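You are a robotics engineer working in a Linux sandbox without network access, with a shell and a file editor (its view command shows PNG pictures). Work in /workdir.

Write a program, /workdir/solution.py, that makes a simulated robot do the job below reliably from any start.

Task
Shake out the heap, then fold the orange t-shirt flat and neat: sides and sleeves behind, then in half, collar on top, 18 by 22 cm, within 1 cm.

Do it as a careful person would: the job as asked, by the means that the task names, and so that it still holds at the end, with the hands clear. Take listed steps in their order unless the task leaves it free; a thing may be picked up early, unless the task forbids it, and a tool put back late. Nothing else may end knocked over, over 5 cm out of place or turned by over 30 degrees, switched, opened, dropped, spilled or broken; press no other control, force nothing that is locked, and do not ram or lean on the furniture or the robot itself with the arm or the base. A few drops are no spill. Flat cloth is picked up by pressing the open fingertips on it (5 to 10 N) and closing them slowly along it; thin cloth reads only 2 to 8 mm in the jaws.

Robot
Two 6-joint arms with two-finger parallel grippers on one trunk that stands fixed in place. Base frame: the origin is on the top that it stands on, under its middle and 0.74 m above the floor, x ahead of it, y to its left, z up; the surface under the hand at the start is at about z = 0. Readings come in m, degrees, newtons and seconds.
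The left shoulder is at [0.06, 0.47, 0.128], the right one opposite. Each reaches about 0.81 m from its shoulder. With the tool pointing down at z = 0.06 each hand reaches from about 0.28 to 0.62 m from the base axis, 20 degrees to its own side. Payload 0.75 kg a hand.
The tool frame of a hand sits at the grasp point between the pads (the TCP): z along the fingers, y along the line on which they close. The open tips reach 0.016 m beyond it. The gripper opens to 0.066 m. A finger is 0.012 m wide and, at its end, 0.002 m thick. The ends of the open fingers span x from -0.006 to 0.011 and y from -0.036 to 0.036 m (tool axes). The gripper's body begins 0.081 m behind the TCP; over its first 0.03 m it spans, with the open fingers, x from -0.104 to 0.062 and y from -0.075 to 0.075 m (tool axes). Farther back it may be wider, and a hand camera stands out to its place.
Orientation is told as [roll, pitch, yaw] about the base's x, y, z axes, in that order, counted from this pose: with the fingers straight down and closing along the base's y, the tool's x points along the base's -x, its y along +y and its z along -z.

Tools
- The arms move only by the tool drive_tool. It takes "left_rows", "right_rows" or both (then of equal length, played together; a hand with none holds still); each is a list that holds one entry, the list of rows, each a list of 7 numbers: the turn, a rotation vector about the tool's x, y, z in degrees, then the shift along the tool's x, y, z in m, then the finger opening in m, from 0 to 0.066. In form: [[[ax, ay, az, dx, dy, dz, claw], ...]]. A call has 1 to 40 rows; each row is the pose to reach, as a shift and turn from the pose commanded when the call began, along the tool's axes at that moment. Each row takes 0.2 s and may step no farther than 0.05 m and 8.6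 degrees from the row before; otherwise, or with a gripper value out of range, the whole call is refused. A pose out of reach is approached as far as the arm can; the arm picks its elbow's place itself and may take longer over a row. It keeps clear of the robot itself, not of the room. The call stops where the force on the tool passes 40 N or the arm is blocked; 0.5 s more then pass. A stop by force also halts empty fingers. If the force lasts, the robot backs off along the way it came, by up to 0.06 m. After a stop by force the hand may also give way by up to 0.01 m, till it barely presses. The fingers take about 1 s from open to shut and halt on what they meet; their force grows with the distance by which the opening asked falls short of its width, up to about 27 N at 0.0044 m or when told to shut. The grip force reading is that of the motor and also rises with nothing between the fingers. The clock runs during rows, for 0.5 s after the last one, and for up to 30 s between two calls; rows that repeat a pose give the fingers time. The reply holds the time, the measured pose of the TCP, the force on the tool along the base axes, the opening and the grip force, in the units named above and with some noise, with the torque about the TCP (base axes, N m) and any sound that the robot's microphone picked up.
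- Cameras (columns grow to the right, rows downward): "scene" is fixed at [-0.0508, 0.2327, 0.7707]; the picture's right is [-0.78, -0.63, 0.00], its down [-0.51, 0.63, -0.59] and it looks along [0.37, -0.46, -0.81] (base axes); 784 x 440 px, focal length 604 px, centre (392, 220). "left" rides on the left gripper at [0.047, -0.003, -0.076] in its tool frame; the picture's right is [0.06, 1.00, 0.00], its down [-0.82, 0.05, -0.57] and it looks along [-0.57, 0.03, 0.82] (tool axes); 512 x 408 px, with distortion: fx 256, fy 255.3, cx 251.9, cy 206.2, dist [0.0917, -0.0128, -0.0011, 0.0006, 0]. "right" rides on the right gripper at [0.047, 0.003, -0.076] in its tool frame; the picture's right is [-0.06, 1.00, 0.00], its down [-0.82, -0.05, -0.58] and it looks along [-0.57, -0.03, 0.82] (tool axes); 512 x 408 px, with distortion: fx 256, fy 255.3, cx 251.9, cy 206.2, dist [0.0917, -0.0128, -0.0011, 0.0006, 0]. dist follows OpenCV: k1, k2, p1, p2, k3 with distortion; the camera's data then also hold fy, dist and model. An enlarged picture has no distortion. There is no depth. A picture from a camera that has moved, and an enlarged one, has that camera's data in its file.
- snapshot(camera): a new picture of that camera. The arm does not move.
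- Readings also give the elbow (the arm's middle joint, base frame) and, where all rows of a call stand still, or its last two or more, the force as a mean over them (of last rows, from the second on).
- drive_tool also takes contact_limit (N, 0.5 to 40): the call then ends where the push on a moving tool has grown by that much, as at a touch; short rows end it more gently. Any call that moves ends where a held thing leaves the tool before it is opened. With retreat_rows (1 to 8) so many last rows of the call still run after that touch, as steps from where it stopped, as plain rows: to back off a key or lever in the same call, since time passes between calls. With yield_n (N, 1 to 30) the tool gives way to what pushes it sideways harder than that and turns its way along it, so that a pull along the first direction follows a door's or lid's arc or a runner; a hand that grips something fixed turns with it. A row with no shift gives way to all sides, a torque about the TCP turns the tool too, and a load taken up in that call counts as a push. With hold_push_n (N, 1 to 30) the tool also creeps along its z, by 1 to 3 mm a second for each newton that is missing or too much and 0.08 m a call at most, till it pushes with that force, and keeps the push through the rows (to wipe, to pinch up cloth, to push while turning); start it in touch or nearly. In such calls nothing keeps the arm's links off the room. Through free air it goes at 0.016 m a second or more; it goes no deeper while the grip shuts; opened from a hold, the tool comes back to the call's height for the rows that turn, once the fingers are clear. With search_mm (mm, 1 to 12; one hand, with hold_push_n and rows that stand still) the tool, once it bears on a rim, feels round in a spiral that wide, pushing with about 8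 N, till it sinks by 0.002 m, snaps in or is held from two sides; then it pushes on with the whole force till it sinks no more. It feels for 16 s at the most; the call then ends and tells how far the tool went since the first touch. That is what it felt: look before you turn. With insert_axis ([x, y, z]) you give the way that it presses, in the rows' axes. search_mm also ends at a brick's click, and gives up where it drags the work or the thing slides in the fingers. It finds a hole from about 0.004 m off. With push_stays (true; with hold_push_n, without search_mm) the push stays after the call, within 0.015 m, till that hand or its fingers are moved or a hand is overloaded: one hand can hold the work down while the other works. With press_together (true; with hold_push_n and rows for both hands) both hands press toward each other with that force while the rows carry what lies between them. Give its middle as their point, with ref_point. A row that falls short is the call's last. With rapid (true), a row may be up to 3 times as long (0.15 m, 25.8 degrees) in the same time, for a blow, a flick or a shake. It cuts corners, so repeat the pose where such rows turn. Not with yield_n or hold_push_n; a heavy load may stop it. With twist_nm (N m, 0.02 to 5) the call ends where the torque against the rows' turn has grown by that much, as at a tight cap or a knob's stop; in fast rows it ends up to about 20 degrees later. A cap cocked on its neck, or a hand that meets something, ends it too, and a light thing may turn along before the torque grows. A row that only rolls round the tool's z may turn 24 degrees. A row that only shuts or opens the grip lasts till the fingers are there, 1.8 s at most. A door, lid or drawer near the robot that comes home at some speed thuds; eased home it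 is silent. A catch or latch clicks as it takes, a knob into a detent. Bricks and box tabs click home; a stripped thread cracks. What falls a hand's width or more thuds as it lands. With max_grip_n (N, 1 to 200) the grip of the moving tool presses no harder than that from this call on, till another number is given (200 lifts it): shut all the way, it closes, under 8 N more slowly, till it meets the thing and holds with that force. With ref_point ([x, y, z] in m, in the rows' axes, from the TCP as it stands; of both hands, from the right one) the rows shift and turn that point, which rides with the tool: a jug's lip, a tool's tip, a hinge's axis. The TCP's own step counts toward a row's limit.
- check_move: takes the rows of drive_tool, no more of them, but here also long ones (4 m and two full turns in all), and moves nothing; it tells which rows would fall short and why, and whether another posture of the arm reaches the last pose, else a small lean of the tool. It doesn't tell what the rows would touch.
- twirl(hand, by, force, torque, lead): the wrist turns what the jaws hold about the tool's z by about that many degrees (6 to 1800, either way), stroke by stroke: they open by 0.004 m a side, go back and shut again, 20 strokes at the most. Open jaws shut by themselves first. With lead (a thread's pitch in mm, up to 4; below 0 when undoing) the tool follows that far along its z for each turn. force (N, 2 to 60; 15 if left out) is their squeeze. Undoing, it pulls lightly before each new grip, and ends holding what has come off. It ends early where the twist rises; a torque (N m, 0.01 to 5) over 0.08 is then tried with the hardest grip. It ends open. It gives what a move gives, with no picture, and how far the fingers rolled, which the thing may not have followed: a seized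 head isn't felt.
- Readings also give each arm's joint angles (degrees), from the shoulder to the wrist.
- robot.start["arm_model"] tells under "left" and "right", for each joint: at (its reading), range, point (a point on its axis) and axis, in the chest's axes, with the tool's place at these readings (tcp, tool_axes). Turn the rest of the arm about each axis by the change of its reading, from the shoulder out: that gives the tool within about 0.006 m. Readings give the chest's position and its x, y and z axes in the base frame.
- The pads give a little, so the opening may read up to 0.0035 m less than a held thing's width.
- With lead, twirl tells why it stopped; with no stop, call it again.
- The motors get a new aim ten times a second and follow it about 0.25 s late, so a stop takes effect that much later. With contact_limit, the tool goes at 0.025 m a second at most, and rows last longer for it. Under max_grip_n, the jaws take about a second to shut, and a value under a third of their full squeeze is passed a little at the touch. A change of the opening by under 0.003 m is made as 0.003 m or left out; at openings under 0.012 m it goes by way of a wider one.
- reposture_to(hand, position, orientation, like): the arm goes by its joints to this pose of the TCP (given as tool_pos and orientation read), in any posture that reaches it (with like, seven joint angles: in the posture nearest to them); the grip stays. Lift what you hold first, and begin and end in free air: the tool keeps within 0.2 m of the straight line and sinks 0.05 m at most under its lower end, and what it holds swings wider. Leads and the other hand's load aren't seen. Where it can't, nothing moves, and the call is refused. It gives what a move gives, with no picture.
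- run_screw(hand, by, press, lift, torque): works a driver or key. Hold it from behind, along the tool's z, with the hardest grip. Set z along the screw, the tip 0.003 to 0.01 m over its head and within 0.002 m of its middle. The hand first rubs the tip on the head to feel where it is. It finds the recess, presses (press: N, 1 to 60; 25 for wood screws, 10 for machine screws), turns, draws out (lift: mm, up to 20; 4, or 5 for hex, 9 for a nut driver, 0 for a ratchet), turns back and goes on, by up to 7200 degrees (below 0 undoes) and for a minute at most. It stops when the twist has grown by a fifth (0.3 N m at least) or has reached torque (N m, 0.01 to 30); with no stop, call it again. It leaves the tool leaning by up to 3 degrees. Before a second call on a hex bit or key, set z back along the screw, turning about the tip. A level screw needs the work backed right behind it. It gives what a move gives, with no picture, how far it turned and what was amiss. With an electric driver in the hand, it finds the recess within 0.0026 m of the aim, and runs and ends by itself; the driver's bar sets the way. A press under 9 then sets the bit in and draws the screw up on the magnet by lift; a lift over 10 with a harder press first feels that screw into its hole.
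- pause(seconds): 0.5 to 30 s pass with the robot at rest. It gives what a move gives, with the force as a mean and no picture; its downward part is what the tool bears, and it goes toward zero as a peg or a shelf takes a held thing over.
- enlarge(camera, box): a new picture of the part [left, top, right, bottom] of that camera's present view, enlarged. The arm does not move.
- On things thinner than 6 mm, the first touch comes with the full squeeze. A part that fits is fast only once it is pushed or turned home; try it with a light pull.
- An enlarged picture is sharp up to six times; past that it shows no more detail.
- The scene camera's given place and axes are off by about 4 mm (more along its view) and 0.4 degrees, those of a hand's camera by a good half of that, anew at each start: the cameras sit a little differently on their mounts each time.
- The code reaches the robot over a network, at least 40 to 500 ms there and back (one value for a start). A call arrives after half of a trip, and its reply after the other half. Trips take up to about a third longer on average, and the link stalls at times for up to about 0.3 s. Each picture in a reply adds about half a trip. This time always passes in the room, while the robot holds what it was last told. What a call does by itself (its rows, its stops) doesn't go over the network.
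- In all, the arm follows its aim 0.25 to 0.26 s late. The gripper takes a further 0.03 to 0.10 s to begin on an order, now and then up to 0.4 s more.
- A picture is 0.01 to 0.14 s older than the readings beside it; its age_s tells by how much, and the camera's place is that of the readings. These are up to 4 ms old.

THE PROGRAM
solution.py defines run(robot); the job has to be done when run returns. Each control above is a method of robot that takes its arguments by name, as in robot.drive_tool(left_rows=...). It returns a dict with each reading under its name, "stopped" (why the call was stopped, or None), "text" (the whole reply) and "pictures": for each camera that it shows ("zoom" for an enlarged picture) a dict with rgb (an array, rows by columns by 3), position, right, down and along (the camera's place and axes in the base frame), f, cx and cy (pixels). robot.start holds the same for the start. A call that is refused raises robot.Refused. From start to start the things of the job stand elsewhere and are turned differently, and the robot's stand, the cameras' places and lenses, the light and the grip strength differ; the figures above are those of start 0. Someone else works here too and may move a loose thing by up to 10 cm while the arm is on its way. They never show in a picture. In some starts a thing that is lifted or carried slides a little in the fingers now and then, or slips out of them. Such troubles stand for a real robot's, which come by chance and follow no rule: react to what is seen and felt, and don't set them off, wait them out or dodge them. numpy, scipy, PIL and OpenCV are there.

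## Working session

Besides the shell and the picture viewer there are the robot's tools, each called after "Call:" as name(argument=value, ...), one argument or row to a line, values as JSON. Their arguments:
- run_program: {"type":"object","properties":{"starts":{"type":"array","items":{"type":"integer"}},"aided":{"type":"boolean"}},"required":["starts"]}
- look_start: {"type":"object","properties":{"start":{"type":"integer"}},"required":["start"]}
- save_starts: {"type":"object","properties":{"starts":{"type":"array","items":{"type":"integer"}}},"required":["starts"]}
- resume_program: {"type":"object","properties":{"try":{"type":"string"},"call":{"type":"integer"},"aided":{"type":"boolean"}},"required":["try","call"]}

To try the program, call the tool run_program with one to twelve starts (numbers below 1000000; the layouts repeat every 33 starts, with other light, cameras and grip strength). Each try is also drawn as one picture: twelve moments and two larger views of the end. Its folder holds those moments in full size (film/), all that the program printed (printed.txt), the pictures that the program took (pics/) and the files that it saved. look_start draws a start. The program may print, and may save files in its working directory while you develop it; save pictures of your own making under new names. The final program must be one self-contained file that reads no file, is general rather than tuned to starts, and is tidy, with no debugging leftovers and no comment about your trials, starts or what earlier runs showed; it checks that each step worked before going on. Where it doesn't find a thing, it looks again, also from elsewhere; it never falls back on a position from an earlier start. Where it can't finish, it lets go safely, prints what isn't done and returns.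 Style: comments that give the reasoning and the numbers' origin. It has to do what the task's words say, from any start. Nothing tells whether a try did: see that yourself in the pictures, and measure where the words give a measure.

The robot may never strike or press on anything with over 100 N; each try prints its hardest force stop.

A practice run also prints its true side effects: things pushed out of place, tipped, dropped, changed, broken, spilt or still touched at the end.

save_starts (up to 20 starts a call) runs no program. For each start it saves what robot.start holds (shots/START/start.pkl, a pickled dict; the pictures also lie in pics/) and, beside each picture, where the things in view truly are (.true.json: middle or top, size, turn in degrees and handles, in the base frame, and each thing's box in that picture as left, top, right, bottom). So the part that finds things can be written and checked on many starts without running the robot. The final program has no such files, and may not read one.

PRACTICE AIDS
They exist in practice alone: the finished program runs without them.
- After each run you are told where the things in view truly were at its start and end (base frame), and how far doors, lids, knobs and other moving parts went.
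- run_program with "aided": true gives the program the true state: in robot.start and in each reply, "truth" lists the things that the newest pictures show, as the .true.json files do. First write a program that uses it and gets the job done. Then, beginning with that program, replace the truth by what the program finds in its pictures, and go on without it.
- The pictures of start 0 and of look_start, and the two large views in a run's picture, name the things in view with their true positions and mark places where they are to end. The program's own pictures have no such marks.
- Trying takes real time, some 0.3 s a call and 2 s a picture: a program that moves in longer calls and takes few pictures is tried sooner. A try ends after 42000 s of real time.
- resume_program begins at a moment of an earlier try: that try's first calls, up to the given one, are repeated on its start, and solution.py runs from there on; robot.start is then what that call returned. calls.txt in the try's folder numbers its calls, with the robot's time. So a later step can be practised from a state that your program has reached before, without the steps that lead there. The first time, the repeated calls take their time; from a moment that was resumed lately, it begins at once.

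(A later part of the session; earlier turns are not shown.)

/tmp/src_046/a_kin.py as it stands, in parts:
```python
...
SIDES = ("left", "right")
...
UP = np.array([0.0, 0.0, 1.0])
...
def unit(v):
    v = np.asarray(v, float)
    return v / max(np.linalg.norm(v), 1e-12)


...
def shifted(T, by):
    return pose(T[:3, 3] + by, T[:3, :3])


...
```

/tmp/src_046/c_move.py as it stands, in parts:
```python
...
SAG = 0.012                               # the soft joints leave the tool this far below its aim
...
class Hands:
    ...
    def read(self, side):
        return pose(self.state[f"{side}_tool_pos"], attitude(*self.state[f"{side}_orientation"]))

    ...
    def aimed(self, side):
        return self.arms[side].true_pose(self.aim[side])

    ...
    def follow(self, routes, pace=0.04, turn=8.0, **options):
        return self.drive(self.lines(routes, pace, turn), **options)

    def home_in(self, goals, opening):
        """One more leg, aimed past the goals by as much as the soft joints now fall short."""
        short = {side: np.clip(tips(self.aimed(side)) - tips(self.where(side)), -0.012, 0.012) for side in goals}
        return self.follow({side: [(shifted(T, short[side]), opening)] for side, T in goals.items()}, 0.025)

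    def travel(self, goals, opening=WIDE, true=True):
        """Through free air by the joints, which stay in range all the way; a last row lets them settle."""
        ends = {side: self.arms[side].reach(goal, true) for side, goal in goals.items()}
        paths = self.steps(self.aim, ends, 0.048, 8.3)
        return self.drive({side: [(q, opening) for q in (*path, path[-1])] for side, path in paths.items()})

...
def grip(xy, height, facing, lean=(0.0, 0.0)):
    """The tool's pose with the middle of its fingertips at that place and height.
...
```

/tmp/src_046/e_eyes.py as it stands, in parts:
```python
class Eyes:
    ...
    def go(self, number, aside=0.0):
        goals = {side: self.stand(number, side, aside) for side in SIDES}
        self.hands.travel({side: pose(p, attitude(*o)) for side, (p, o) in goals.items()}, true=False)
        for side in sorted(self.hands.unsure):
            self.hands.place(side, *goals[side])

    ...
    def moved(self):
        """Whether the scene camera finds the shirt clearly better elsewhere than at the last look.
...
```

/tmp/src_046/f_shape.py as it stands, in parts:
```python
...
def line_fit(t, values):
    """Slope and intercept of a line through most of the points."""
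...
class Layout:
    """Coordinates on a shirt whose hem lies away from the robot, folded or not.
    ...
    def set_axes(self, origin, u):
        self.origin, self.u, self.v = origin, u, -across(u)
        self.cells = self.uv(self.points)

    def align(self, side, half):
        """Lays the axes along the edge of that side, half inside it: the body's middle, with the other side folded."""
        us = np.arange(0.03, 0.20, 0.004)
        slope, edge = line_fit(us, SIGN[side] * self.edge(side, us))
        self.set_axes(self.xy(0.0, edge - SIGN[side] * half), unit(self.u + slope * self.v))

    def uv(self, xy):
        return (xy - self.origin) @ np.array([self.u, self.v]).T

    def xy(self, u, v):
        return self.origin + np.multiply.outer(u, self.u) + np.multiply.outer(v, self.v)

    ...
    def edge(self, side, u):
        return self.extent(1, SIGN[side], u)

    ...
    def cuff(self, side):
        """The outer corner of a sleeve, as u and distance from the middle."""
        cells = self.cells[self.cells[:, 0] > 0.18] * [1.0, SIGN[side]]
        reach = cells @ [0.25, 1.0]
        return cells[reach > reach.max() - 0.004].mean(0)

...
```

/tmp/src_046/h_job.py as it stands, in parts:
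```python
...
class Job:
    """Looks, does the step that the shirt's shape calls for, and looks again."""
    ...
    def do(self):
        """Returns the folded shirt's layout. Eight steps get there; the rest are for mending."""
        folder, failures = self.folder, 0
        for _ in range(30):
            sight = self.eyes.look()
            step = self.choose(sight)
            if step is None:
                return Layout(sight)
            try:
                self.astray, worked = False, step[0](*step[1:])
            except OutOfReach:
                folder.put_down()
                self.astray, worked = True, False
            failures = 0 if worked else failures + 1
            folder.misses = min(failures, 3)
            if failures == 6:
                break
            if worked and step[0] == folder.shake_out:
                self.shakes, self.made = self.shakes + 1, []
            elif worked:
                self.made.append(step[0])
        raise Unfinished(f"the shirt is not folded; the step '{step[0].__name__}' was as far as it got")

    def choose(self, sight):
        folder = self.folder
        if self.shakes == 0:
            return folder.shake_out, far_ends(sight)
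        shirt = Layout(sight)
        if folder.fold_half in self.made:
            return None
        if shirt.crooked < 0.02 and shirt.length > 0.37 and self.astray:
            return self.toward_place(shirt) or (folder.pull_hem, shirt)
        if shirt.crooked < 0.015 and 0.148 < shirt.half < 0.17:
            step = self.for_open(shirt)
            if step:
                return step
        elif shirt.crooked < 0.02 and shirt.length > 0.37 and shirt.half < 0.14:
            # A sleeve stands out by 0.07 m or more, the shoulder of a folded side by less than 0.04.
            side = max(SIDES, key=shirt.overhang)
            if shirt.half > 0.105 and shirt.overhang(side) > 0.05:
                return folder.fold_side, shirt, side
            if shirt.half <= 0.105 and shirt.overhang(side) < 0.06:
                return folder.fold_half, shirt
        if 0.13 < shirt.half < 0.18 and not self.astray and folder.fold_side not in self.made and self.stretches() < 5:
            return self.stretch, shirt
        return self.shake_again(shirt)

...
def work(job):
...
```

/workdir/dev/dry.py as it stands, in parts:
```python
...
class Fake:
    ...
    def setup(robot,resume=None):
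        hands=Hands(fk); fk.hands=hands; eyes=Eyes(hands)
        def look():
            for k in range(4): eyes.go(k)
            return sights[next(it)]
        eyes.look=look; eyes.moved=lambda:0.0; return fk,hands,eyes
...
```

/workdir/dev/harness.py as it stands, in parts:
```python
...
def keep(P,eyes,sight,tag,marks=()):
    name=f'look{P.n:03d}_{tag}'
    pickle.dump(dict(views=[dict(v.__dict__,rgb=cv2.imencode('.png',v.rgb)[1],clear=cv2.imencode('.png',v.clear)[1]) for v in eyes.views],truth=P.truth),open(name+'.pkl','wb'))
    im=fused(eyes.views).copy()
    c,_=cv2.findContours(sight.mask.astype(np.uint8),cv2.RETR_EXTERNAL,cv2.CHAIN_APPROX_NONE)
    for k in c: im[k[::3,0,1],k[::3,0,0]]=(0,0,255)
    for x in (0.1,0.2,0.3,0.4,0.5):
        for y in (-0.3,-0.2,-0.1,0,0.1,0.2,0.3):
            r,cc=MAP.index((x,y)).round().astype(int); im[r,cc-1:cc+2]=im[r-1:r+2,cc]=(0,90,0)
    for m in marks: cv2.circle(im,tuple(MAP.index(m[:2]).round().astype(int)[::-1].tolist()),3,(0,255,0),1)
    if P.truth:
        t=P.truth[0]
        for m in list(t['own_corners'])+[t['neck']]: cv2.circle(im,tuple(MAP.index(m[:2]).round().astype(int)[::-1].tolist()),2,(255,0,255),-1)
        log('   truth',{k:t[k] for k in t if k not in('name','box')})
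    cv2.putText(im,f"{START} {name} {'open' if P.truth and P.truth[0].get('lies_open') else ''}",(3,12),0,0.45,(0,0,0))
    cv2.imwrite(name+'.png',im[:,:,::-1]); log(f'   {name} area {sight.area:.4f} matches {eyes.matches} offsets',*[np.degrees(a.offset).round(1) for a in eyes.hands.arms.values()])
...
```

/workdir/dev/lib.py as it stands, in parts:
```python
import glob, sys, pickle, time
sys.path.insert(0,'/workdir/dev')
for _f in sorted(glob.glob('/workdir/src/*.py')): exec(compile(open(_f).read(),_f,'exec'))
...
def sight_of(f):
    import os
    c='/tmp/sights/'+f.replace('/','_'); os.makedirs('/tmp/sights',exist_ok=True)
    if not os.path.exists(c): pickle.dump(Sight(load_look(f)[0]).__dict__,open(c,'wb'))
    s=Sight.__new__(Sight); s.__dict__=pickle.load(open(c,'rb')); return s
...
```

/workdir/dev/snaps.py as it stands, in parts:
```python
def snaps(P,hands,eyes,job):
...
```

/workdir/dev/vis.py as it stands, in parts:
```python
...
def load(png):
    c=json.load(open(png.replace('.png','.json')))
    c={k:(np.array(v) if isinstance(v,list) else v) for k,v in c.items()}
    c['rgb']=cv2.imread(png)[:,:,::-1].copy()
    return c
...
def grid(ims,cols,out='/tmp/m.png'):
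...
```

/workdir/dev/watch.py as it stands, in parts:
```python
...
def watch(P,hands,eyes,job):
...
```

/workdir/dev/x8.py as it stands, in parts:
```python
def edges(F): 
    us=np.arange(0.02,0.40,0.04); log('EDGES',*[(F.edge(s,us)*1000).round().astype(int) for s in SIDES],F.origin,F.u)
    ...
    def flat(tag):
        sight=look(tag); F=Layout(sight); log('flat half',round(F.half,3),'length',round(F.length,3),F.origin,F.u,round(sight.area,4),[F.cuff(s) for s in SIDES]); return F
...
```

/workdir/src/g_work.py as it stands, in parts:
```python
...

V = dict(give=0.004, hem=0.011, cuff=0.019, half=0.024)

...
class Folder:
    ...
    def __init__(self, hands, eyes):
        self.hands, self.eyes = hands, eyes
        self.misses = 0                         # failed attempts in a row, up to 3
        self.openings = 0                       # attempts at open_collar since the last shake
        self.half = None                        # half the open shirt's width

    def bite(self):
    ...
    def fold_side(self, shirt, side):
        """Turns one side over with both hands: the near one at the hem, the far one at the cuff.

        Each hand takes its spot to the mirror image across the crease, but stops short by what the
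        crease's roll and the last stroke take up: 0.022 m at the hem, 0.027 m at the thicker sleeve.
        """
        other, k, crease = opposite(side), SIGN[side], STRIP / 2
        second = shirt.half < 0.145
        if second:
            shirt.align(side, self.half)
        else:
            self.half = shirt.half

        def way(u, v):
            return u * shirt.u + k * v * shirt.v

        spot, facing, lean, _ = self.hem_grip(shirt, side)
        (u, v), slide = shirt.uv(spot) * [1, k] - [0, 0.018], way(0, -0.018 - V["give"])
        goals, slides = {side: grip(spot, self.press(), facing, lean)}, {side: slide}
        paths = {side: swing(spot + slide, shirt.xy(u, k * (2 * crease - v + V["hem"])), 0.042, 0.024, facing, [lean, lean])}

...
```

```bash
cd /workdir; cat > /tmp/b.py <<'EOF'
import sys; sys.path.insert(0,'/workdir/dev')
from lib import *
np.set_printoptions(precision=1); R=[]
for f in sorted(sum([glob.glob(f'runs/{r}_start*/look*fold_sidel.pkl') for r in ('045','046')],[])):
    L=Layout(sight_of(f)); t=pickle.load(open(f,'rb'))['truth'][0]; vs=np.linspace(-0.8,0.8,15)*L.half
    hem=-line_fit(vs,L.hem(vs))[0]; a,b=L.cuff('left'),L.cuff('right'); own=L.uv(np.array(t['own_corners'])[:,:2]); neck=L.uv(np.array(t['neck'][:2]))
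    us=np.array([0.02,0.06,0.1,0.14,0.18,0.22])
    row=np.r_[np.degrees([hem,(a[1]-b[1])/2/0.33,-(a[0]-b[0])/0.46,(neck[1]-own[:2,1].mean())/0.42]),(L.edge('left',us)-L.edge('right',us))/2*1000,(L.edge('left',us)+L.edge('right',us))*1000,a*1000,b*1000]
    R.append(row); print(f[5:16],row[:4],row[4:10].round(),row[10:16].round(),row[16:].round())
R=np.array(R); print(R.mean(0),R.std(0),sep='\n')
EOF
python3 /tmp/b.py; rm -f /tmp/m.png; python3 -c "
import sys,glob; sys.path.insert(0,'dev')
import cv2,vis
vis.grid([cv2.imread(glob.glob(f'runs/046_start{s}/look*fold_sidel.png')[0])[:,40:-40,::-1] for s in range(82,94)],4)"
```

```text
045_start52 [-1.8 -0.1 -0.7 -0.7] [-0.  0.  1. -1. -1. -1.] [315. 317. 315. 313. 313. 311.] [330. 235. 324. 237.]
045_start56 [-3.2 -0.8 -1.8 -1.7] [ 2.  0.  1. -0.  1. -1.] [309. 307. 311. 311. 311. 309.] [328. 230. 313. 239.]
045_start72 [-0.2  1.2  0.9  0.3] [ -5.   0.  -0.  -2.   2. -23.] [310. 318. 320. 316. 306. 252.] [325. 247. 332. 233.]
045_start73 [-2.9 -1.7 -1.5 -1.5] [-2. -1.  1.  0. -0. -4.] [293. 305. 315. 315. 315. 317.] [336. 223. 324. 242.]
045_start76 [-1.1  2.7 -5.5 -0.2] [-3. -0.  0.  0. -1. -2.] [305. 313. 317. 315. 311. 311.] [327. 236. 283. 205.]
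045_start77 [-2.3 -1.3 -1.2 -1.9] [-5. -1.  1.  1. -3. -6.] [289. 307. 315. 317. 319. 319.] [331. 235. 321. 251.]
045_start79 [-1.8 -0.2 -0.2 -1.2] [-3. -0. -1.  0. -1. -1.] [307. 313. 321. 315. 313. 313.] [328. 234. 326. 236.]
045_start81 [-2.  -1.3 -2.2 -0.9] [-3. -0.  2.  0. -2. -4.] [303. 311. 315. 315. 315. 315.] [335. 224. 317. 238.]
046_start82 [-0.5 -0.4  1.3 -0.2] [-6.  2.  0. -0.  0. -3.] [277. 297. 307. 303. 309. 303.] [306. 228. 317. 232.]
046_start83 [-2.2 -0.4  0.1 -0.8] [-2.  0.  0. -0. -0. -2.] [313. 319. 319. 319. 315. 317.] [326. 236. 327. 240.]
046_start84 [-4.6 -2.2 -3.6 -3.4] [-0. -0.  1.  1. -3. -6.] [299. 313. 319. 313. 311. 311.] [343. 222. 315. 247.]
046_start85 [-3.2 -1.7 -1.8 -1.3] [-0. -0.  1.  1. -2. -3.] [297. 310. 315. 316. 314. 312.] [333. 228. 318. 248.]
046_start86 [-0.2  0.3  0.8  1.1] [-2.  0.  1.  0. -1. -1.] [303. 317. 321. 317. 317. 315.] [318. 239. 325. 236.]
046_start87 [-3.1 -2.1 -1.7 -3.1] [ 1.  1. -0.  1. -2. -4.] [307. 317. 321. 317. 313. 311.] [338. 225. 325. 249.]
046_start88 [-4.7 -2.  -2.2 -3.9] [-3.  0.  3. -0. -3. -5.] [299. 311. 313. 313. 313. 317.] [337. 228. 319. 251.]
046_start89 [-2.9 -2.4 -2.9 -3.6] [ 0.  0.  0.  1. -2. -4.] [299. 313. 315. 315. 311. 313.] [342. 225. 319. 252.]
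046_start90 [-0.7  0.2  1.  -0.5] [-0. -0. -0. -2.  0.  0.] [309. 317. 317. 319. 315. 315.] [324. 237. 331. 234.]
046_start91 [-3.2 -0.5 -1.4 -1.9] [-0. -0.  1.  1. -1. -2.] [309. 311. 315. 313. 315. 315.] [330. 233. 318. 239.]
046_start92 [ 0.1 -0.2  0.6 -0.2] [-0. -0.  1.  0. -1. -1.] [321. 319. 315. 315. 315. 317.] [331. 238. 336. 240.]
046_start93 [-2.8 -0.1 -1.1 -0.9] [-4. -0.  1.  0. -1. -2.] [297. 309. 317. 315. 313. 315.] [328. 239. 319. 239.]
[ -2.2  -0.6  -1.2  -1.3  -1.8  -0.1   0.7   0.1  -1.1  -3.8 303.1 312.2 316.2 314.6 313.2 310.4 329.7 232.1 320.4 239.5]
[ 1.4  1.2  1.7  1.3  2.1  0.6  0.8  0.7  1.2  4.7  9.6  5.4  3.4  3.3  2.8 14.   8.1  6.4 10.4 10. ]
```

View /tmp/m.png

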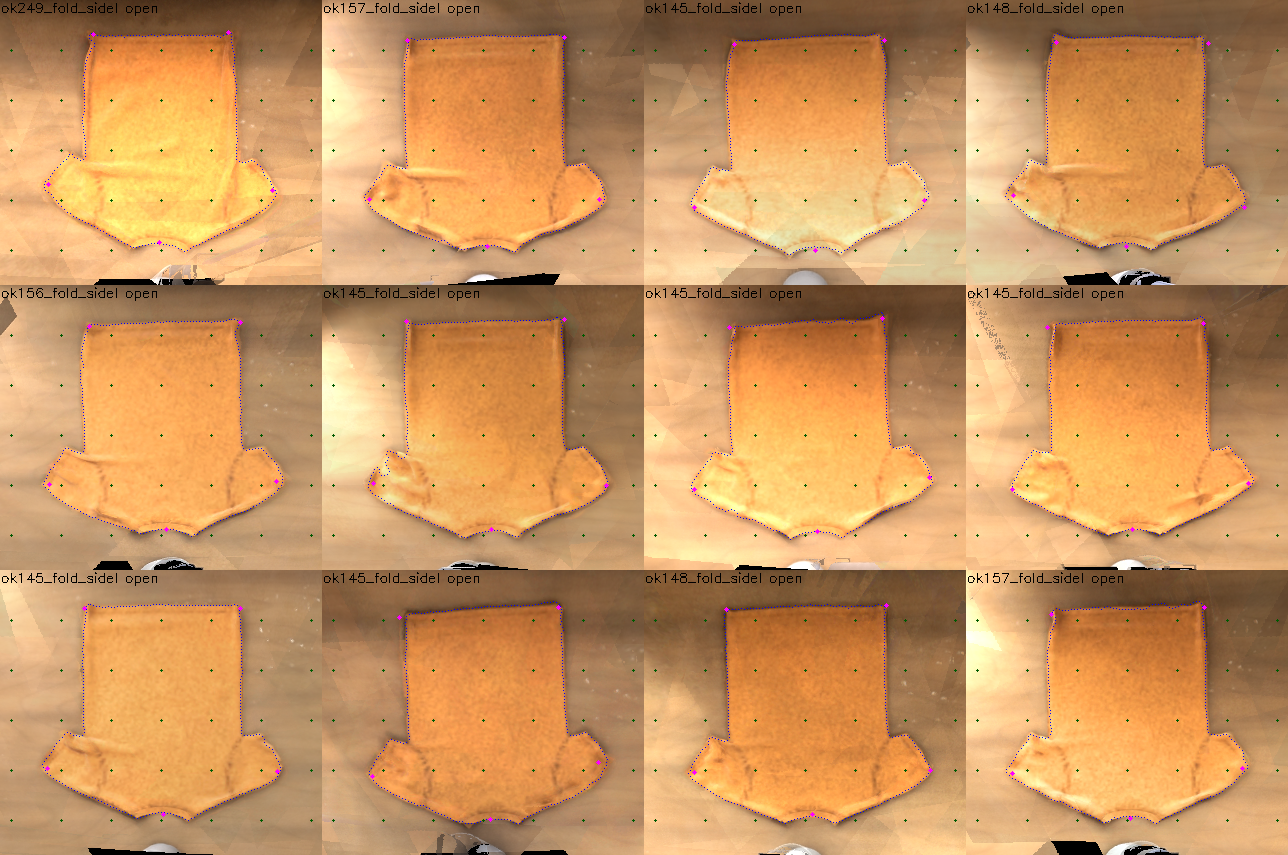

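```bash
cd /workdir; python3 - <<'EOF'
def sub(path, old, new):
    s=open(path).read(); assert s.count(old)==1,(path,old,s.count(old)); open(path,'w').write(s.replace(old,new))
g='src/g_work.py'; f='src/f_shape.py'; h='src/h_job.py'
sub(f,'''    def align(self, side, half):
        """Lays the axes along the edge of that side, half inside it: the body's middle, with the other side folded."""
        us = np.arange(0.03, 0.20, 0.004)
''','''    def square(self):
        """Turns the axes halfway toward square with the hem, which centres the collar if the body lies sheared."""
        vs = np.linspace(-0.8, 0.8, 15) * self.half
        self.set_axes(self.origin, unit(self.u - line_fit(vs, self.hem(vs))[0] / 2 * self.v))

    def align(self, side, half):
        """Lays the axes along the crease on that side, half inside it."""
        us = np.arange(0.03, 0.36, 0.004)
''')
sub(g,'''        if second:
            shirt.align(side, self.half)
        else:
            self.half = shirt.half
''','''        if second:
            shirt.align(other, V["first"])
        else:
            shirt.square()
''')
sub(g,'''        self.half = None                        # half the open shirt's width
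''','')
sub(g,'V = dict(give=0.004, hem=0.011, cuff=0.019, half=0.024)','V = dict(give=0.004, hem=0.009, cuff=0.017, half=0.020, first=0.089)')
open(g,'a').write('''
    def smooth(self, packet):
        """Strokes the collar and the shoulders down toward the hem, then pats the packet flat.

        The two fingers, in two lanes, touch it along four lines, 0.02 m or more inside its edges.
        A stroke sinks with the top, from 0.042 to 0.026 m; a pat goes down to 0.02 m.
        """
        hands, side, opening = self.hands, SIDES[int(packet.origin[1] < 0)], 0.044

        def at(u, v, height):
            return grip(packet.xy(u, v), height, -packet.u, -12 * packet.u)

        def along(poses, pace=0.04):
            return hands.follow({side: [(T, opening) for T in poses]}, pace)

        def stroke(v):
            if not (along([at(0.12, v, 0.11), at(0.12, v, 0.06)]) and hands.home_in({side: at(0.115, v, 0.042)}, opening)):
                return False
            end = shifted(hands.aimed(side), np.r_[-0.07 * packet.u, -0.016])
            return along([end], 0.015) and along([shifted(end, 0.08 * UP)])

        us = np.linspace(0.06, packet.length - 0.025, 5)
        spots = [(u, -opening) for u in us] + [(u, opening) for u in us[::-1]]
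        self.eyes.go(0)
        done = (hands.travel({side: at(0.12, opening, 0.12)}, opening) and not self.eyes.moved()
                and stroke(opening) and stroke(-opening)
                and along([at(u, v, height + SAG / 2) for u, v in spots for height in (0.085, 0.02, 0.02, 0.085, 0.085)]))
        along([shifted(hands.aimed(side), 0.05 * UP)])
        return done
''')
sub(h,'''        if folder.fold_half in self.made:
            return None
''','''        if folder.fold_half in self.made and shirt.length < 0.27:
            return None if folder.smooth in self.made else (folder.smooth, shirt)
''')
sub(h,'Eight steps get there','Nine steps get there')
EOF
cat dev/dry.py; cat > dev/x19.py <<'EOF'
def run(robot):
    P,hands,eyes=setup(robot); job=Job(hands,eyes); watch(P,hands,eyes,job); snaps(P,hands,eyes,job)
    work(job)
EOF
python3 dev/dry.py dev/x15.py runs/046_start84/look*.pkl runs/046_start84/look*end.pkl 2>&1 | tail -12
```

```text
# dry run of an experiment: a fake robot that checks row limits; looks come from saved files
import sys,os; sys.path.insert(0,'/workdir/dev')
from lib import *
os.chdir('/workdir'); exec(open('dev/watch.py').read()); exec(open(sys.argv[1]).read()); files=[os.path.abspath(f) for f in sys.argv[2:]]; os.chdir('/tmp')
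st=pickle.load(open('/workdir/runs/012_start5/state/33.pkl','rb'))
class Fake:
    start=st['start']; Refused=RuntimeError; rows=0
    def reply(s):
        r=dict(st['state'],stopped=None,text='')
        for side in SIDES:
            q=s.hands.aim[side]; r[side+'_joint angles']=np.insert(np.degrees(q),2,0); r[side+"_width"]=max(s.hands.opening[side],0.003); r[side+"_finger_force"]=20
        return r
    def reposture_to(s,**k): return s.reply()
    def drive_tool(s,**k):
        lim=3 if k.get('rapid') else 1
        for n,v in k.items():
            if n.endswith('_rows'):
                Ts=[np.eye(4)]+[pose(r[3:6],rotation(np.radians(r[:3]))) for r in v[0]]; g=np.array([gap(a,b) for a,b in zip(Ts,Ts[1:])]).max(0)
                assert g[0]<0.05*lim and g[1]<8.6*lim and len(v[0])<=40,(g,len(v[0]))
        s.rows+=len(v[0]) if n.endswith('_rows') else 0
        return s.reply()
def get(f):
    if f.endswith(".sight"): s=Sight.__new__(Sight); s.__dict__=pickle.load(open(f,"rb")); return s
    return Sight(load_look(f)[0])
Eyes.stillness=lambda s,*a:3.0
sights={f:get(f) for f in set(files)}
for START in (0,3,5):
    fk=Fake(); it=iter(files)
    def setup(robot,resume=None):
        hands=Hands(fk); fk.hands=hands; eyes=Eyes(hands)
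        def look():
            for k in range(4): eyes.go(k)
            return sights[next(it)]
        eyes.look=look; eyes.moved=lambda:0.0; return fk,hands,eyes
    keep=lambda *a:None; log=lambda *a:print(*a) if START==0 and a[0]=="STEP" else None
    t0=time.time()
    try: run(fk); print(START,'ok',fk.rows,round(time.time()-t0,1))
    except Exception: print(START,traceback.format_exc()[-700:])
STEP pull_hem half 0.157 len 0.436 crooked 0.006 at [0.503 0.   ] turn 2.0 over 0.073 0.09 size [0.418 0.426] white 714 rect [0.436 0.478]
STEP fold_sidel half 0.157 len 0.438 crooked 0.009 at [ 0.529 -0.005] turn 1.7 over 0.066 0.092 size [0.416 0.428] white 131 rect [0.437 0.475]
STEP fold_sider half 0.125 len 0.438 crooked 0.004 at [ 0.525 -0.031] turn 1.1 over 0.003 0.092 size [0.312 0.429] white 132 rect [0.347 0.437]
STEP fold_half half 0.084 len 0.435 crooked 0.008 at [ 0.522 -0.004] turn 2.1 over 0.001 0.006 size [0.172 0.434] white 0 rect [0.174 0.444]
STEP smooth half 0.086 len 0.224 crooked 0.008 at [ 0.527 -0.004] turn -0.1 over 0.0 0.002 size [0.173 0.229] white 1417 rect [0.174 0.235]
STEP end half 0.086 len 0.224 crooked 0.008 at [ 0.527 -0.004] turn -0.1 over 0.0 0.002 size [0.173 0.229] white 1417 rect [0.174 0.235]
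The shirt is folded to 17.3 by 22.9 cm.
0 ok 1028 5.1
The shirt is folded to 17.3 by 22.9 cm.
3 ok 1028 4.9
The shirt is folded to 17.3 by 22.9 cm.
5 ok 1028 4.8
```

```bash
cd /workdir; ls src dev runs | head -150; wc -l src/*.py; cat dev/mk.sh; cat dev/x19.py
```

```text
dev:
ba0.py
ba1.py
ba2.py
base0.py
brief.sh
cls.py
corner.py
crease.py
crease2.py
downview.py
dry.py
edges.py
flap.py
halfan.py
halfgrip.py
hall.py
harness.py
height.py
hemview.py
hview.py
kin.py
legs.py
lib.py
midshift.py
midview.py
mk.sh
mont.py
movedtest.py
offs.py
opens.py
openview.py
queue.json
reg.py
results.txt
scores.py
segall.py
segcmp.py
sizes.py
snaps.py
snapview.py
split.py
split2.py
steps.py
strips.py
tops.py
views.py
vis.py
watch.py
wid.py
x1.py
x10.py
x11.py
x12.py
x13.py
x14.py
x15.py
x16.py
x17.py
x18.py
x19.py
x2.py
x3.py
x4.py
x5.py
x6.py
x7.py
x8.py
x9.py
zoom.py

runs:
002_start1
004_start0
005_start0
006_start0
007_start0
008_start0
009_start0
010_start1
010_start13
010_start2
010_start21
011_start0
011_start1
011_start13
011_start14
011_start2
011_start20
011_start23
011_start3
012_start0
012_start1
012_start10
012_start11
012_start2
012_start3
012_start4
012_start5
012_start6
012_start7
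012_start8
012_start9
013_start0
013_start1
013_start10
013_start11
013_start2
013_start3
013_start4
013_start5
013_start6
013_start7
013_start8
013_start9
014_start0
014_start1
014_start10
014_start11
014_start2
014_start3
014_start4
014_start5
014_start6
014_start7
014_start8
014_start9
015_start0
015_start1
015_start10
015_start11
015_start2
015_start3
015_start4
015_start5
015_start6
015_start7
015_start8
015_start9
016_start0
016_start1
016_start10
016_start11
016_start2
016_start3
016_start4
016_start5
016_start6
016_start7
016_start8
  136 src/a_kin.py
  268 src/b_cal.py
  180 src/c_move.py
  143 src/d_see.py
   49 src/e_eyes.py
  137 src/f_shape.py
  291 src/g_work.py
  135 src/h_job.py
 1339 total
#!/bin/bash
# usage: mk.sh experiment.py  -> solution.py = src + harness + experiment
cd /workdir; (echo "import os; os.environ['OPENBLAS_NUM_THREADS']='1'"; cat src/*.py dev/harness.py dev/watch.py "$@") > solution.py; python3 -c "import solution"
def run(robot):
    P,hands,eyes=setup(robot); job=Job(hands,eyes); watch(P,hands,eyes,job); snaps(P,hands,eyes,job)
    work(job)
```

```bash
cd /workdir; cat src/g_work.py
```

```text
# ---------------------------------------------------------------- the work

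WIDTH, LENGTH, TOLERANCE = 0.18, 0.22, 0.01         # the packet that the task asks for
STRIP = WIDTH - 0.007                     # the side folds flatten and spread under the upper half
HEM_X = 0.53                              # with the hem here, both hands reach all that they have to
DROP = -0.005                             # a smoothing stroke sinks by this much, as the pleat gives way

V = dict(give=0.004, hem=0.009, cuff=0.017, half=0.020, first=0.089)

# The ways in which open_collar grips, in turn: the slide, the tips' height and the most that may be read.
SEAM_GRIPS = [(0.0, 0.0053, 0.0033), (0.02, 0.0065, 0.0039), (0.014, 0.0053, 0.0039)]

# The shirt is about 0.316 m wide and 0.43 m long. Its cuffs' outer corners are 0.32 m from the hem
# and 0.24 m from the middle, and its shoulders' seams about 0.39 m from the hem. Spots on it are
# measured from its outline; these sizes only tell where a part belongs once it is spread.


def opposite(side):
    return SIDES[side == "left"]


class Folder:
    """The steps of the job. Each returns whether the hands did their part; a look then tells the result."""

    def __init__(self, hands, eyes):
        self.hands, self.eyes = hands, eyes
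        self.misses = 0                         # failed attempts in a row, up to 3
        self.openings = 0                       # attempts at open_collar since the last shake

    def bite(self):
        """After each miss the fingers go this much farther in from the edge."""
        return 0.003 * self.misses

    def press(self):
        """Aimed this far into the table, the soft joints press with 5 to 10 N."""
        return -0.003 - 0.001 * self.misses

    def pinch(self, goals, opening, slides=None, above=0.08, stand=0, stages=(0.0,), reading=(FIRM, WIDE)):
        """Sets the open fingertips on the cloth and shuts them. Lets go again unless all read within reading."""
        hands = self.hands
        goals = {side: hands.nearest(side, T) for side, T in goals.items()}
        if not apart(*goals.values()):
            raise OutOfReach()
        # A leaning finger touches with its corner, 0.008 m from its middle.
        goals = {side: shifted(T, 0.008 * abs(T[2, 0]) * UP) for side, T in goals.items()}

        def over(height):
            return {side: shifted(T, height * UP) for side, T in goals.items()}

        self.eyes.go(stand)
        # One arm travels at a time, as their ways may cross. Just over the cloth, the readings
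        # tell how far the soft joints fall short, and the last stretch makes up for that.
        down = (all(hands.travel({side: T}, opening) for side, T in over(above).items())
                and hands.follow({side: [(T, opening)] for side, T in over(0.028).items()}, 0.025)
                and all(hands.home_in(over(height), opening) for height in stages))
        if down and not self.eyes.moved():
            widths = hands.shut(slides or dict.fromkeys(SIDES, (0.0, 0.0)))
            if all(reading[0] < width < reading[1] for width in widths.values()):
                return True
        hands.let_go(SIDES, opening, ease=SAG)
        return False

    def carry(self, goals, paths, opening, slides=None, strokes=None, **options):
        """Pinches, takes the cloth along these poses and lets go. Both hands go back if one loses it."""
        hands, count = self.hands, len(paths["left"])
        paths = {side: [hands.nearest(side, T) for T in path] for side, path in paths.items()}
        for side, stroke in (strokes or {}).items():
            hands.nearest(side, shifted(paths[side][-1], stroke))
        if not self.pinch(goals, opening, slides, **options):
            return False
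        starts = {side: shifted(hands.aimed(side), 0.02 * UP) for side in SIDES}
        for first, last in ((0, 2), (2, 4), (4, count - 1)):
            arrived = hands.follow({side: [(T, 0.0) for T in path[first:last]] for side, path in paths.items()}, 0.028)
            if not (arrived and all(hands.holds(side) for side in SIDES)):
                back = last - 1 if arrived else first
                hands.follow({side: [(T, 0.0) for T in path[:back][::-1] + [starts[side]]]
                              for side, path in paths.items()}, 0.028)
                hands.let_go(SIDES)
                return False
        hands.home_in({side: path[-1] for side, path in paths.items()}, 0.0)
        hands.let_go(SIDES, 0.016 if strokes else 0.03, strokes=strokes)
        return True

    def put_down(self):
        """Lowers whatever the hands still hold, and lets go of it."""
        hands = self.hands
        shut = [side for side in SIDES if hands.opening[side] == 0]
        if shut:
            hands.follow({side: [(shifted(hands.aimed(side), min(0.04 - tips(hands.aimed(side))[2], 0.0) * UP), 0.0)]
                          for side in shut}, 0.028)
            hands.let_go(shut)

    def shake_out(self, ends):
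        """Lifts the shirt by two ends, shakes it, and draws it over the table toward the robot.

        The ends that stick out of the heap are the sleeves. Held 0.46 m apart, just under their
        span, and 0.45 m high, the shirt hangs free and the shakes undo its twists. Drawn in from
        near the wall, it comes to lie with the hem away from the robot.
        """
        hands = self.hands

        def held(x, half, z, inward, forward=0.0):
            return {side: (grip((x, SIGN[side] * half), z, (0, -SIGN[side]), (forward, -SIGN[side] * inward)), 0.0)
                    for side in SIDES}

        def along(stops, *pace, **options):
            arrived = hands.follow({side: [stop[side] for stop in stops] for side in SIDES}, *pace, **options)
            return arrived and all(hands.holds(side) for side in SIDES)

        # The heap is small, so the hands lean apart till their bodies clear each other.
        for lean in (15, 22, 29, 36):
            goals = {side: grip(xy - self.bite() * out, self.press(), -out, -lean * out) for side, (xy, out) in ends.items()}
            if apart(*goals.values()):
                break
        if not self.pinch(goals, 0.045, above=0.13):
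            return False
        raised = {side: (shifted(hands.aimed(side), 0.10 * UP), 0.0) for side in SIDES}
        shakes = [held(x, 0.23, z, 50) for x, z in [(0.38, 0.41), (0.28, 0.46)] * 2 + [(0.34, 0.44)]]
        done = (along([raised, held(0.30, 0.17, 0.30, 30), held(0.32, 0.23, 0.45, 50)], 0.045)
                and along(shakes, 0.125, 25, rapid=True)
                and along([held(0.55, 0.235, 0.36, 35, 20), held(0.54, 0.235, 0.29, 30, 10), held(0.46, 0.235, 0.19, 20),
                           held(0.28, 0.235, 0.025, 15)], 0.035))
        if not done:
            along([held(0.30, 0.235, 0.03, 15)], 0.035)
        hands.let_go(SIDES, 0.045)
        self.openings = 0
        return done

    def open_collar(self, shirt, seams):
        """Turns back the shoulders, which have fallen onto the body.

        The jaws straddle the seam, tilted by 7 degrees so that one finger rests on the shoulder and
        the other passes over the body. Two layers read up to 3.3 mm. If that grip fails, the tool
        slides as the jaws shut, so that the finger over the body stays and cannot gather it; the
        shoulder may then double up in the jaws and read a little more.
        """
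        slide, height, most = SEAM_GRIPS[self.openings]
        goals, paths, self.openings = {}, {}, self.openings + 1
        for side, u in seams.items():
            k, inward = SIGN[side], -SIGN[side] * shirt.v
            a, b = shirt.xy(u + 0.022, k * 0.105), shirt.xy(0.395, k * 0.11)
            goals[side] = grip(a, height, inward, 20 * inward - 7 * shirt.u)
            paths[side] = swing(a - slide * shirt.u, b, 0.07, 0.018, inward, [20 * inward] * 2)
        return self.carry(goals, paths, 0.046, dict.fromkeys(SIDES, -slide * shirt.u),
                          stages=(0.006, 0.0), reading=(0.001, most))

    def draw(self, grips, targets, height):
        """Lifts cloth a little and draws it to the targets. A grip is a spot, facing, lean and slide."""
        goals, paths, slides = {}, {}, {}
        for side, (a, facing, lean, slides[side]) in grips.items():
            goals[side], a = grip(a, self.press(), facing, lean), a + slides[side]
            paths[side] = [grip(a + t * (targets[side] - a), 0.015 + share * (height - 0.015), facing, lean)
                           for t, share in ((0, 0.3), (0, 1), (0.2, 1), (0.45, 0.8), (0.75, 0.45), (0.9, 0.18), (1, 0))]
        return self.carry(goals, paths, 0.036, slides)

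    def spread_sleeves(self, shirt):
        """Draws the cuffs apart, which takes out the pleat that is left between them."""
        grips, targets = {}, {}
        for side in SIDES:
            k, (u, v) = SIGN[side], shirt.cuff(side)
            grips[side] = shirt.xy(u - 0.012, k * (v - 0.012 - self.bite())), -shirt.u, np.zeros(2), -0.01 * k * shirt.v
            targets[side] = shirt.xy(0.315, k * min(v + 0.015, 0.228))
        return self.draw(grips, targets, 0.06)

    def hem_grip(self, shirt, side):
        """At a corner of the hem the jaws close across the side, leaning so that the hand clears the wall.

        The tool slides inward as they shut, so that the inner finger hardly drags the cloth.
        """
        k, edge = SIGN[side], shirt.edge(side, 0.025)
        spot = shirt.xy(shirt.hem(k * (edge - 0.015)) + 0.016, k * (edge - 0.005 - self.bite()))
        return spot, -shirt.u, -22 * shirt.u, -0.012 * k * shirt.v

    @staticmethod
    def homeward(shirt, places, way):
        """Where places (u, v) belong with the hem at HEM_X, moved along way till none is pushed back."""
        targets = {side: np.array([HEM_X - u, v]) for side, (u, v) in places.items()}
        lack = max((shirt.xy(*places[side]) - targets[side]) @ way for side in SIDES) + 0.004
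        # The trunk's foot and the wall leave room for the hands from x = 0.115 to 0.555 m.
        room = min(0.555 - x if way[0] > 0 else x - 0.115 for x, _ in targets.values())
        return {side: target + max(min(lack, room), 0.0) * way for side, target in targets.items()}

    def pull_hem(self, shirt, least=0.0):
        """Draws the hem away from the robot, with its corners at least so far from the middle."""
        grips, places = {side: self.hem_grip(shirt, side) for side in SIDES}, {}
        for side, (spot, _, _, slide) in grips.items():
            u, v = shirt.uv(spot + 0.7 * slide)
            places[side] = u, SIGN[side] * max(abs(v), least)
        return self.draw(grips, self.homeward(shirt, places, -shirt.u), 0.03)

    def pull_shoulders(self, shirt):
        """Draws the shoulders toward the robot. The jaws close across their seams, which slope by 25 degrees."""
        grips, places = {}, {}
        for side in SIDES:
            k = SIGN[side]
            v = min(0.15, shirt.edge(side, 0.33) - 0.02)
            u, facing = shirt.top(k * v) - 0.008 - self.bite(), unit(0.47 * shirt.u - k * shirt.v)
            grips[side] = shirt.xy(u, k * v), facing, 15 * facing, -0.008 * shirt.u
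            places[side] = max(u - 0.008, 0.378), k * (v + 0.004)
        return self.draw(grips, self.homeward(shirt, places, shirt.u), 0.06)

    def fold_side(self, shirt, side):
        """Turns one side over with both hands: the near one at the hem, the far one at the cuff.

        Each hand takes its spot to the mirror image across the crease, but stops short by what the
        crease's roll and the last stroke take up: 0.022 m at the hem, 0.027 m at the thicker sleeve.
        """
        other, k, crease = opposite(side), SIGN[side], STRIP / 2
        second = shirt.half < 0.145
        if second:
            shirt.align(other, V["first"])
        else:
            shirt.square()

        def way(u, v):
            return u * shirt.u + k * v * shirt.v

        spot, facing, lean, _ = self.hem_grip(shirt, side)
        (u, v), slide = shirt.uv(spot) * [1, k] - [0, 0.018], way(0, -0.018 - V["give"])
        goals, slides = {side: grip(spot, self.press(), facing, lean)}, {side: slide}
        paths = {side: swing(spot + slide, shirt.xy(u, k * (2 * crease - v + V["hem"])), 0.042, 0.024, facing, [lean, lean])}

        # The far hand reaches across, facing out along the sleeve's lower edge at 40 degrees, and
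        # leans as far as its arm needs. It turns with the sleeve, so that the cuff lands untwisted.
        out, into = turned(np.array([0.0, 1.0]), 40), turned(np.array([0.0, 1.0]), 130)
        spot = shirt.cuff(side) - (0.016 + self.bite()) * out + 0.006 * into
        u, v = spot + 0.018 * into
        a, b = shirt.xy(*spot * [1, k]), shirt.xy(u, k * (2 * crease - v + V["cuff"]))
        facing, slides[other] = way(*out), (0.018 + V["give"]) * way(*into)
        for lean in (25, 30, 35, 40, 45):
            goals[other] = grip(a, self.press(), facing, lean * facing)
            q = self.hands.arms[other].reach(goals[other])
            if q is not None and gap(self.hands.arms[other].true_pose(q), goals[other])[1] < 1:
                break
        # The second cuff lands on the first, 0.01 m higher.
        paths[other] = swing(a + slides[other], b, 0.55 * (v - crease), 0.034 if second else 0.024, facing,
                             [lean * facing, 40 * facing], -k * 90)
        strokes = {side: np.r_[way(0, -0.03), DROP], other: np.r_[-0.03 * facing, DROP]}
        return self.carry(goals, paths, 0.036, slides, strokes, stand=1)

    def fold_half(self, strip):
        """Turns the collar's half over onto the hem's, which brings the front and the collar on top.

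        The jaws straddle the shoulders' seams near the strip's corners, so as to take all layers.
        The cloth under the inner finger goes to its mirror image across the crease, short by the
        0.027 m that the roll takes up, and lands on the 0.03 m of the lower half. The hands are only
        0.14 m apart, so they lean away from each other.
        """
        edges = {side: np.median(strip.edge(side, np.linspace(0.36, 0.39, 7))) for side in SIDES}
        half, opening, goals, paths = sum(edges.values()) / 2, 0.042, {}, {}
        slide = -(opening / 2 + V["give"]) * strip.u
        for side in SIDES:
            k, inward, margin = SIGN[side], -SIGN[side] * strip.v, 0.016 + self.bite()
            v = k * (edges[side] - margin)
            u = strip.top(v) - 0.012 - self.bite()
            a, b = strip.xy(u, v), strip.xy(2 * LENGTH - (u - opening / 2) + V["half"], k * (half - margin))
            goals[side] = grip(a, self.press() + 0.003, inward, 28 * inward)
            paths[side] = swing(a + slide, b, 0.1, 0.036, inward, [28 * inward] * 2)
        return self.carry(goals, paths, opening, dict.fromkeys(SIDES, slide),
                          dict.fromkeys(SIDES, np.r_[-0.02 * strip.u, DROP]))

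    def smooth(self, packet):
        """Strokes the collar and the shoulders down toward the hem, then pats the packet flat.

        The two fingers, in two lanes, touch it along four lines, 0.02 m or more inside its edges.
        A stroke sinks with the top, from 0.042 to 0.026 m; a pat goes down to 0.02 m.
        """
        hands, side, opening = self.hands, SIDES[int(packet.origin[1] < 0)], 0.044

        def at(u, v, height):
            return grip(packet.xy(u, v), height, -packet.u, -12 * packet.u)

        def along(poses, pace=0.04):
            return hands.follow({side: [(T, opening) for T in poses]}, pace)

        def stroke(v):
            if not (along([at(0.12, v, 0.11), at(0.12, v, 0.06)]) and hands.home_in({side: at(0.115, v, 0.042)}, opening)):
                return False
            end = shifted(hands.aimed(side), np.r_[-0.07 * packet.u, -0.016])
            return along([end], 0.015) and along([shifted(end, 0.08 * UP)])

        us = np.linspace(0.06, packet.length - 0.025, 5)
        spots = [(u, -opening) for u in us] + [(u, opening) for u in us[::-1]]
        self.eyes.go(0)
        done = (hands.travel({side: at(0.12, opening, 0.12)}, opening) and not self.eyes.moved()
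                and stroke(opening) and stroke(-opening)
                and along([at(u, v, height + SAG / 2) for u, v in spots for height in (0.085, 0.02, 0.02, 0.085, 0.085)]))
        along([shifted(hands.aimed(side), 0.05 * UP)])
        return done
```

```bash
cd /workdir; cat src/h_job.py
```

```text
# ---------------------------------------------------------------- the job

class Job:
    """Looks, does the step that the shirt's shape calls for, and looks again."""

    def __init__(self, hands, eyes):
        self.hands, self.eyes, self.folder = hands, eyes, Folder(hands, eyes)
        self.shakes = 0
        self.made = []                          # the steps made since the last shake
        self.astray = False                     # whether the last step was out of reach

    def do(self):
        """Returns the folded shirt's layout. Nine steps get there; the rest are for mending."""
        folder, failures = self.folder, 0
        for _ in range(30):
            sight = self.eyes.look()
            step = self.choose(sight)
            if step is None:
                return Layout(sight)
            try:
                self.astray, worked = False, step[0](*step[1:])
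            except OutOfReach:
                folder.put_down()
                self.astray, worked = True, False
            failures = 0 if worked else failures + 1
            folder.misses = min(failures, 3)
            if failures == 6:
                break
            if worked and step[0] == folder.shake_out:
                self.shakes, self.made = self.shakes + 1, []
            elif worked:
                self.made.append(step[0])
        raise Unfinished(f"the shirt is not folded; the step '{step[0].__name__}' was as far as it got")

    def choose(self, sight):
        folder = self.folder
        if self.shakes == 0:
            return folder.shake_out, far_ends(sight)
        shirt = Layout(sight)
        if folder.fold_half in self.made and shirt.length < 0.27:
            return None if folder.smooth in self.made else (folder.smooth, shirt)
        if shirt.crooked < 0.02 and shirt.length > 0.37 and self.astray:
            return self.toward_place(shirt) or (folder.pull_hem, shirt)
        if shirt.crooked < 0.015 and 0.148 < shirt.half < 0.17:
            step = self.for_open(shirt)
            if step:
                return step
        elif shirt.crooked < 0.02 and shirt.length > 0.37 and shirt.half < 0.14:
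            # A sleeve stands out by 0.07 m or more, the shoulder of a folded side by less than 0.04.
            side = max(SIDES, key=shirt.overhang)
            if shirt.half > 0.105 and shirt.overhang(side) > 0.05:
                return folder.fold_side, shirt, side
            if shirt.half <= 0.105 and shirt.overhang(side) < 0.06:
                return folder.fold_half, shirt
        if 0.13 < shirt.half < 0.18 and not self.astray and folder.fold_side not in self.made and self.stretches() < 5:
            return self.stretch, shirt
        return self.shake_again(shirt)

    def shake_again(self, shirt):
        if self.shakes > 3:
            raise Unfinished("the shirt does not open flat, so it is not folded")
        return self.folder.shake_out, far_ends(shirt.sight, (-0.7, 1.0))

    def stretch(self, shirt):
        """A body that lies askew or pleated comes right when it is drawn back and forth, at its full width."""
        back = shirt.length > 0.37 and self.stretches() % 2
        return self.folder.pull_shoulders(shirt) if back else self.folder.pull_hem(shirt, least=0.141)

    def stretches(self):
        return self.made.count(self.stretch)

    def for_open(self, shirt):
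        folder = self.folder
        if shirt.length < 0.335:
            if folder.openings == len(SEAM_GRIPS):
                return self.shake_again(shirt)
            seams = {side: shirt.seam(side, 0.105) for side in SIDES}
            if None in seams.values():
                return None
            if self.stretches() == 0 and any(shirt.rucked(side, seams[side]) for side in SIDES):
                return self.stretch, shirt
            return folder.open_collar, shirt, seams
        if shirt.length < 0.37:
            return None
        if shirt.shows_front():
            raise Unfinished("the shirt lies open but face up, so it is not folded")
        for step in (folder.spread_sleeves, folder.pull_shoulders, folder.pull_hem):
            if step not in self.made:
                return step, shirt
        if shirt.length < 0.415 and self.made[-1] == folder.pull_hem and self.made.count(folder.pull_shoulders) < 2:
            return folder.pull_shoulders, shirt
        pulls = self.made.count(folder.pull_shoulders) + self.made.count(folder.pull_hem)
        return pulls < 6 and self.toward_place(shirt) or (folder.fold_side, shirt, "left")

    def toward_place(self, shirt):
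        """The pull that brings the shirt nearer to where it is folded, or None if it lies there."""
        (x, y), sideways = shirt.origin, shirt.xy(0.32, 0.0)[1]
        if x < HEM_X - 0.02:
            return self.folder.pull_hem, shirt
        if x > HEM_X + 0.02 or abs(sideways) > 0.018:
            return self.folder.pull_shoulders, shirt
        if abs(y) > 0.035:
            return self.folder.pull_hem, shirt
        return None


def report(packet):
    width, length = packet.size()
    print(f"The shirt is folded to {100 * width:.1f} by {100 * length:.1f} cm.")
    if max(abs(width - WIDTH), abs(length - LENGTH)) > TOLERANCE:
        print("Not done: that is more than 1 cm off 18 by 22 cm.")
    if not packet.shows_front():
        print("Not done: the front with the collar is not seen on top.")


def work(job):
    robot = job.hands.robot
    try:
        for side in SIDES:
            job.hands.place(side, *job.eyes.stand(0, side))
        report(job.do())
    except (Unfinished, OutOfReach, robot.Refused) as trouble:
        print(f"Not done: {trouble}.")
    try:
        job.folder.put_down()
        job.eyes.go(0)
    except (OutOfReach, robot.Refused) as trouble:
        print(f"The hands could not be taken away: {trouble}.")


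def run(robot):
    hands = Hands(robot)
    work(Job(hands, Eyes(hands)))
```

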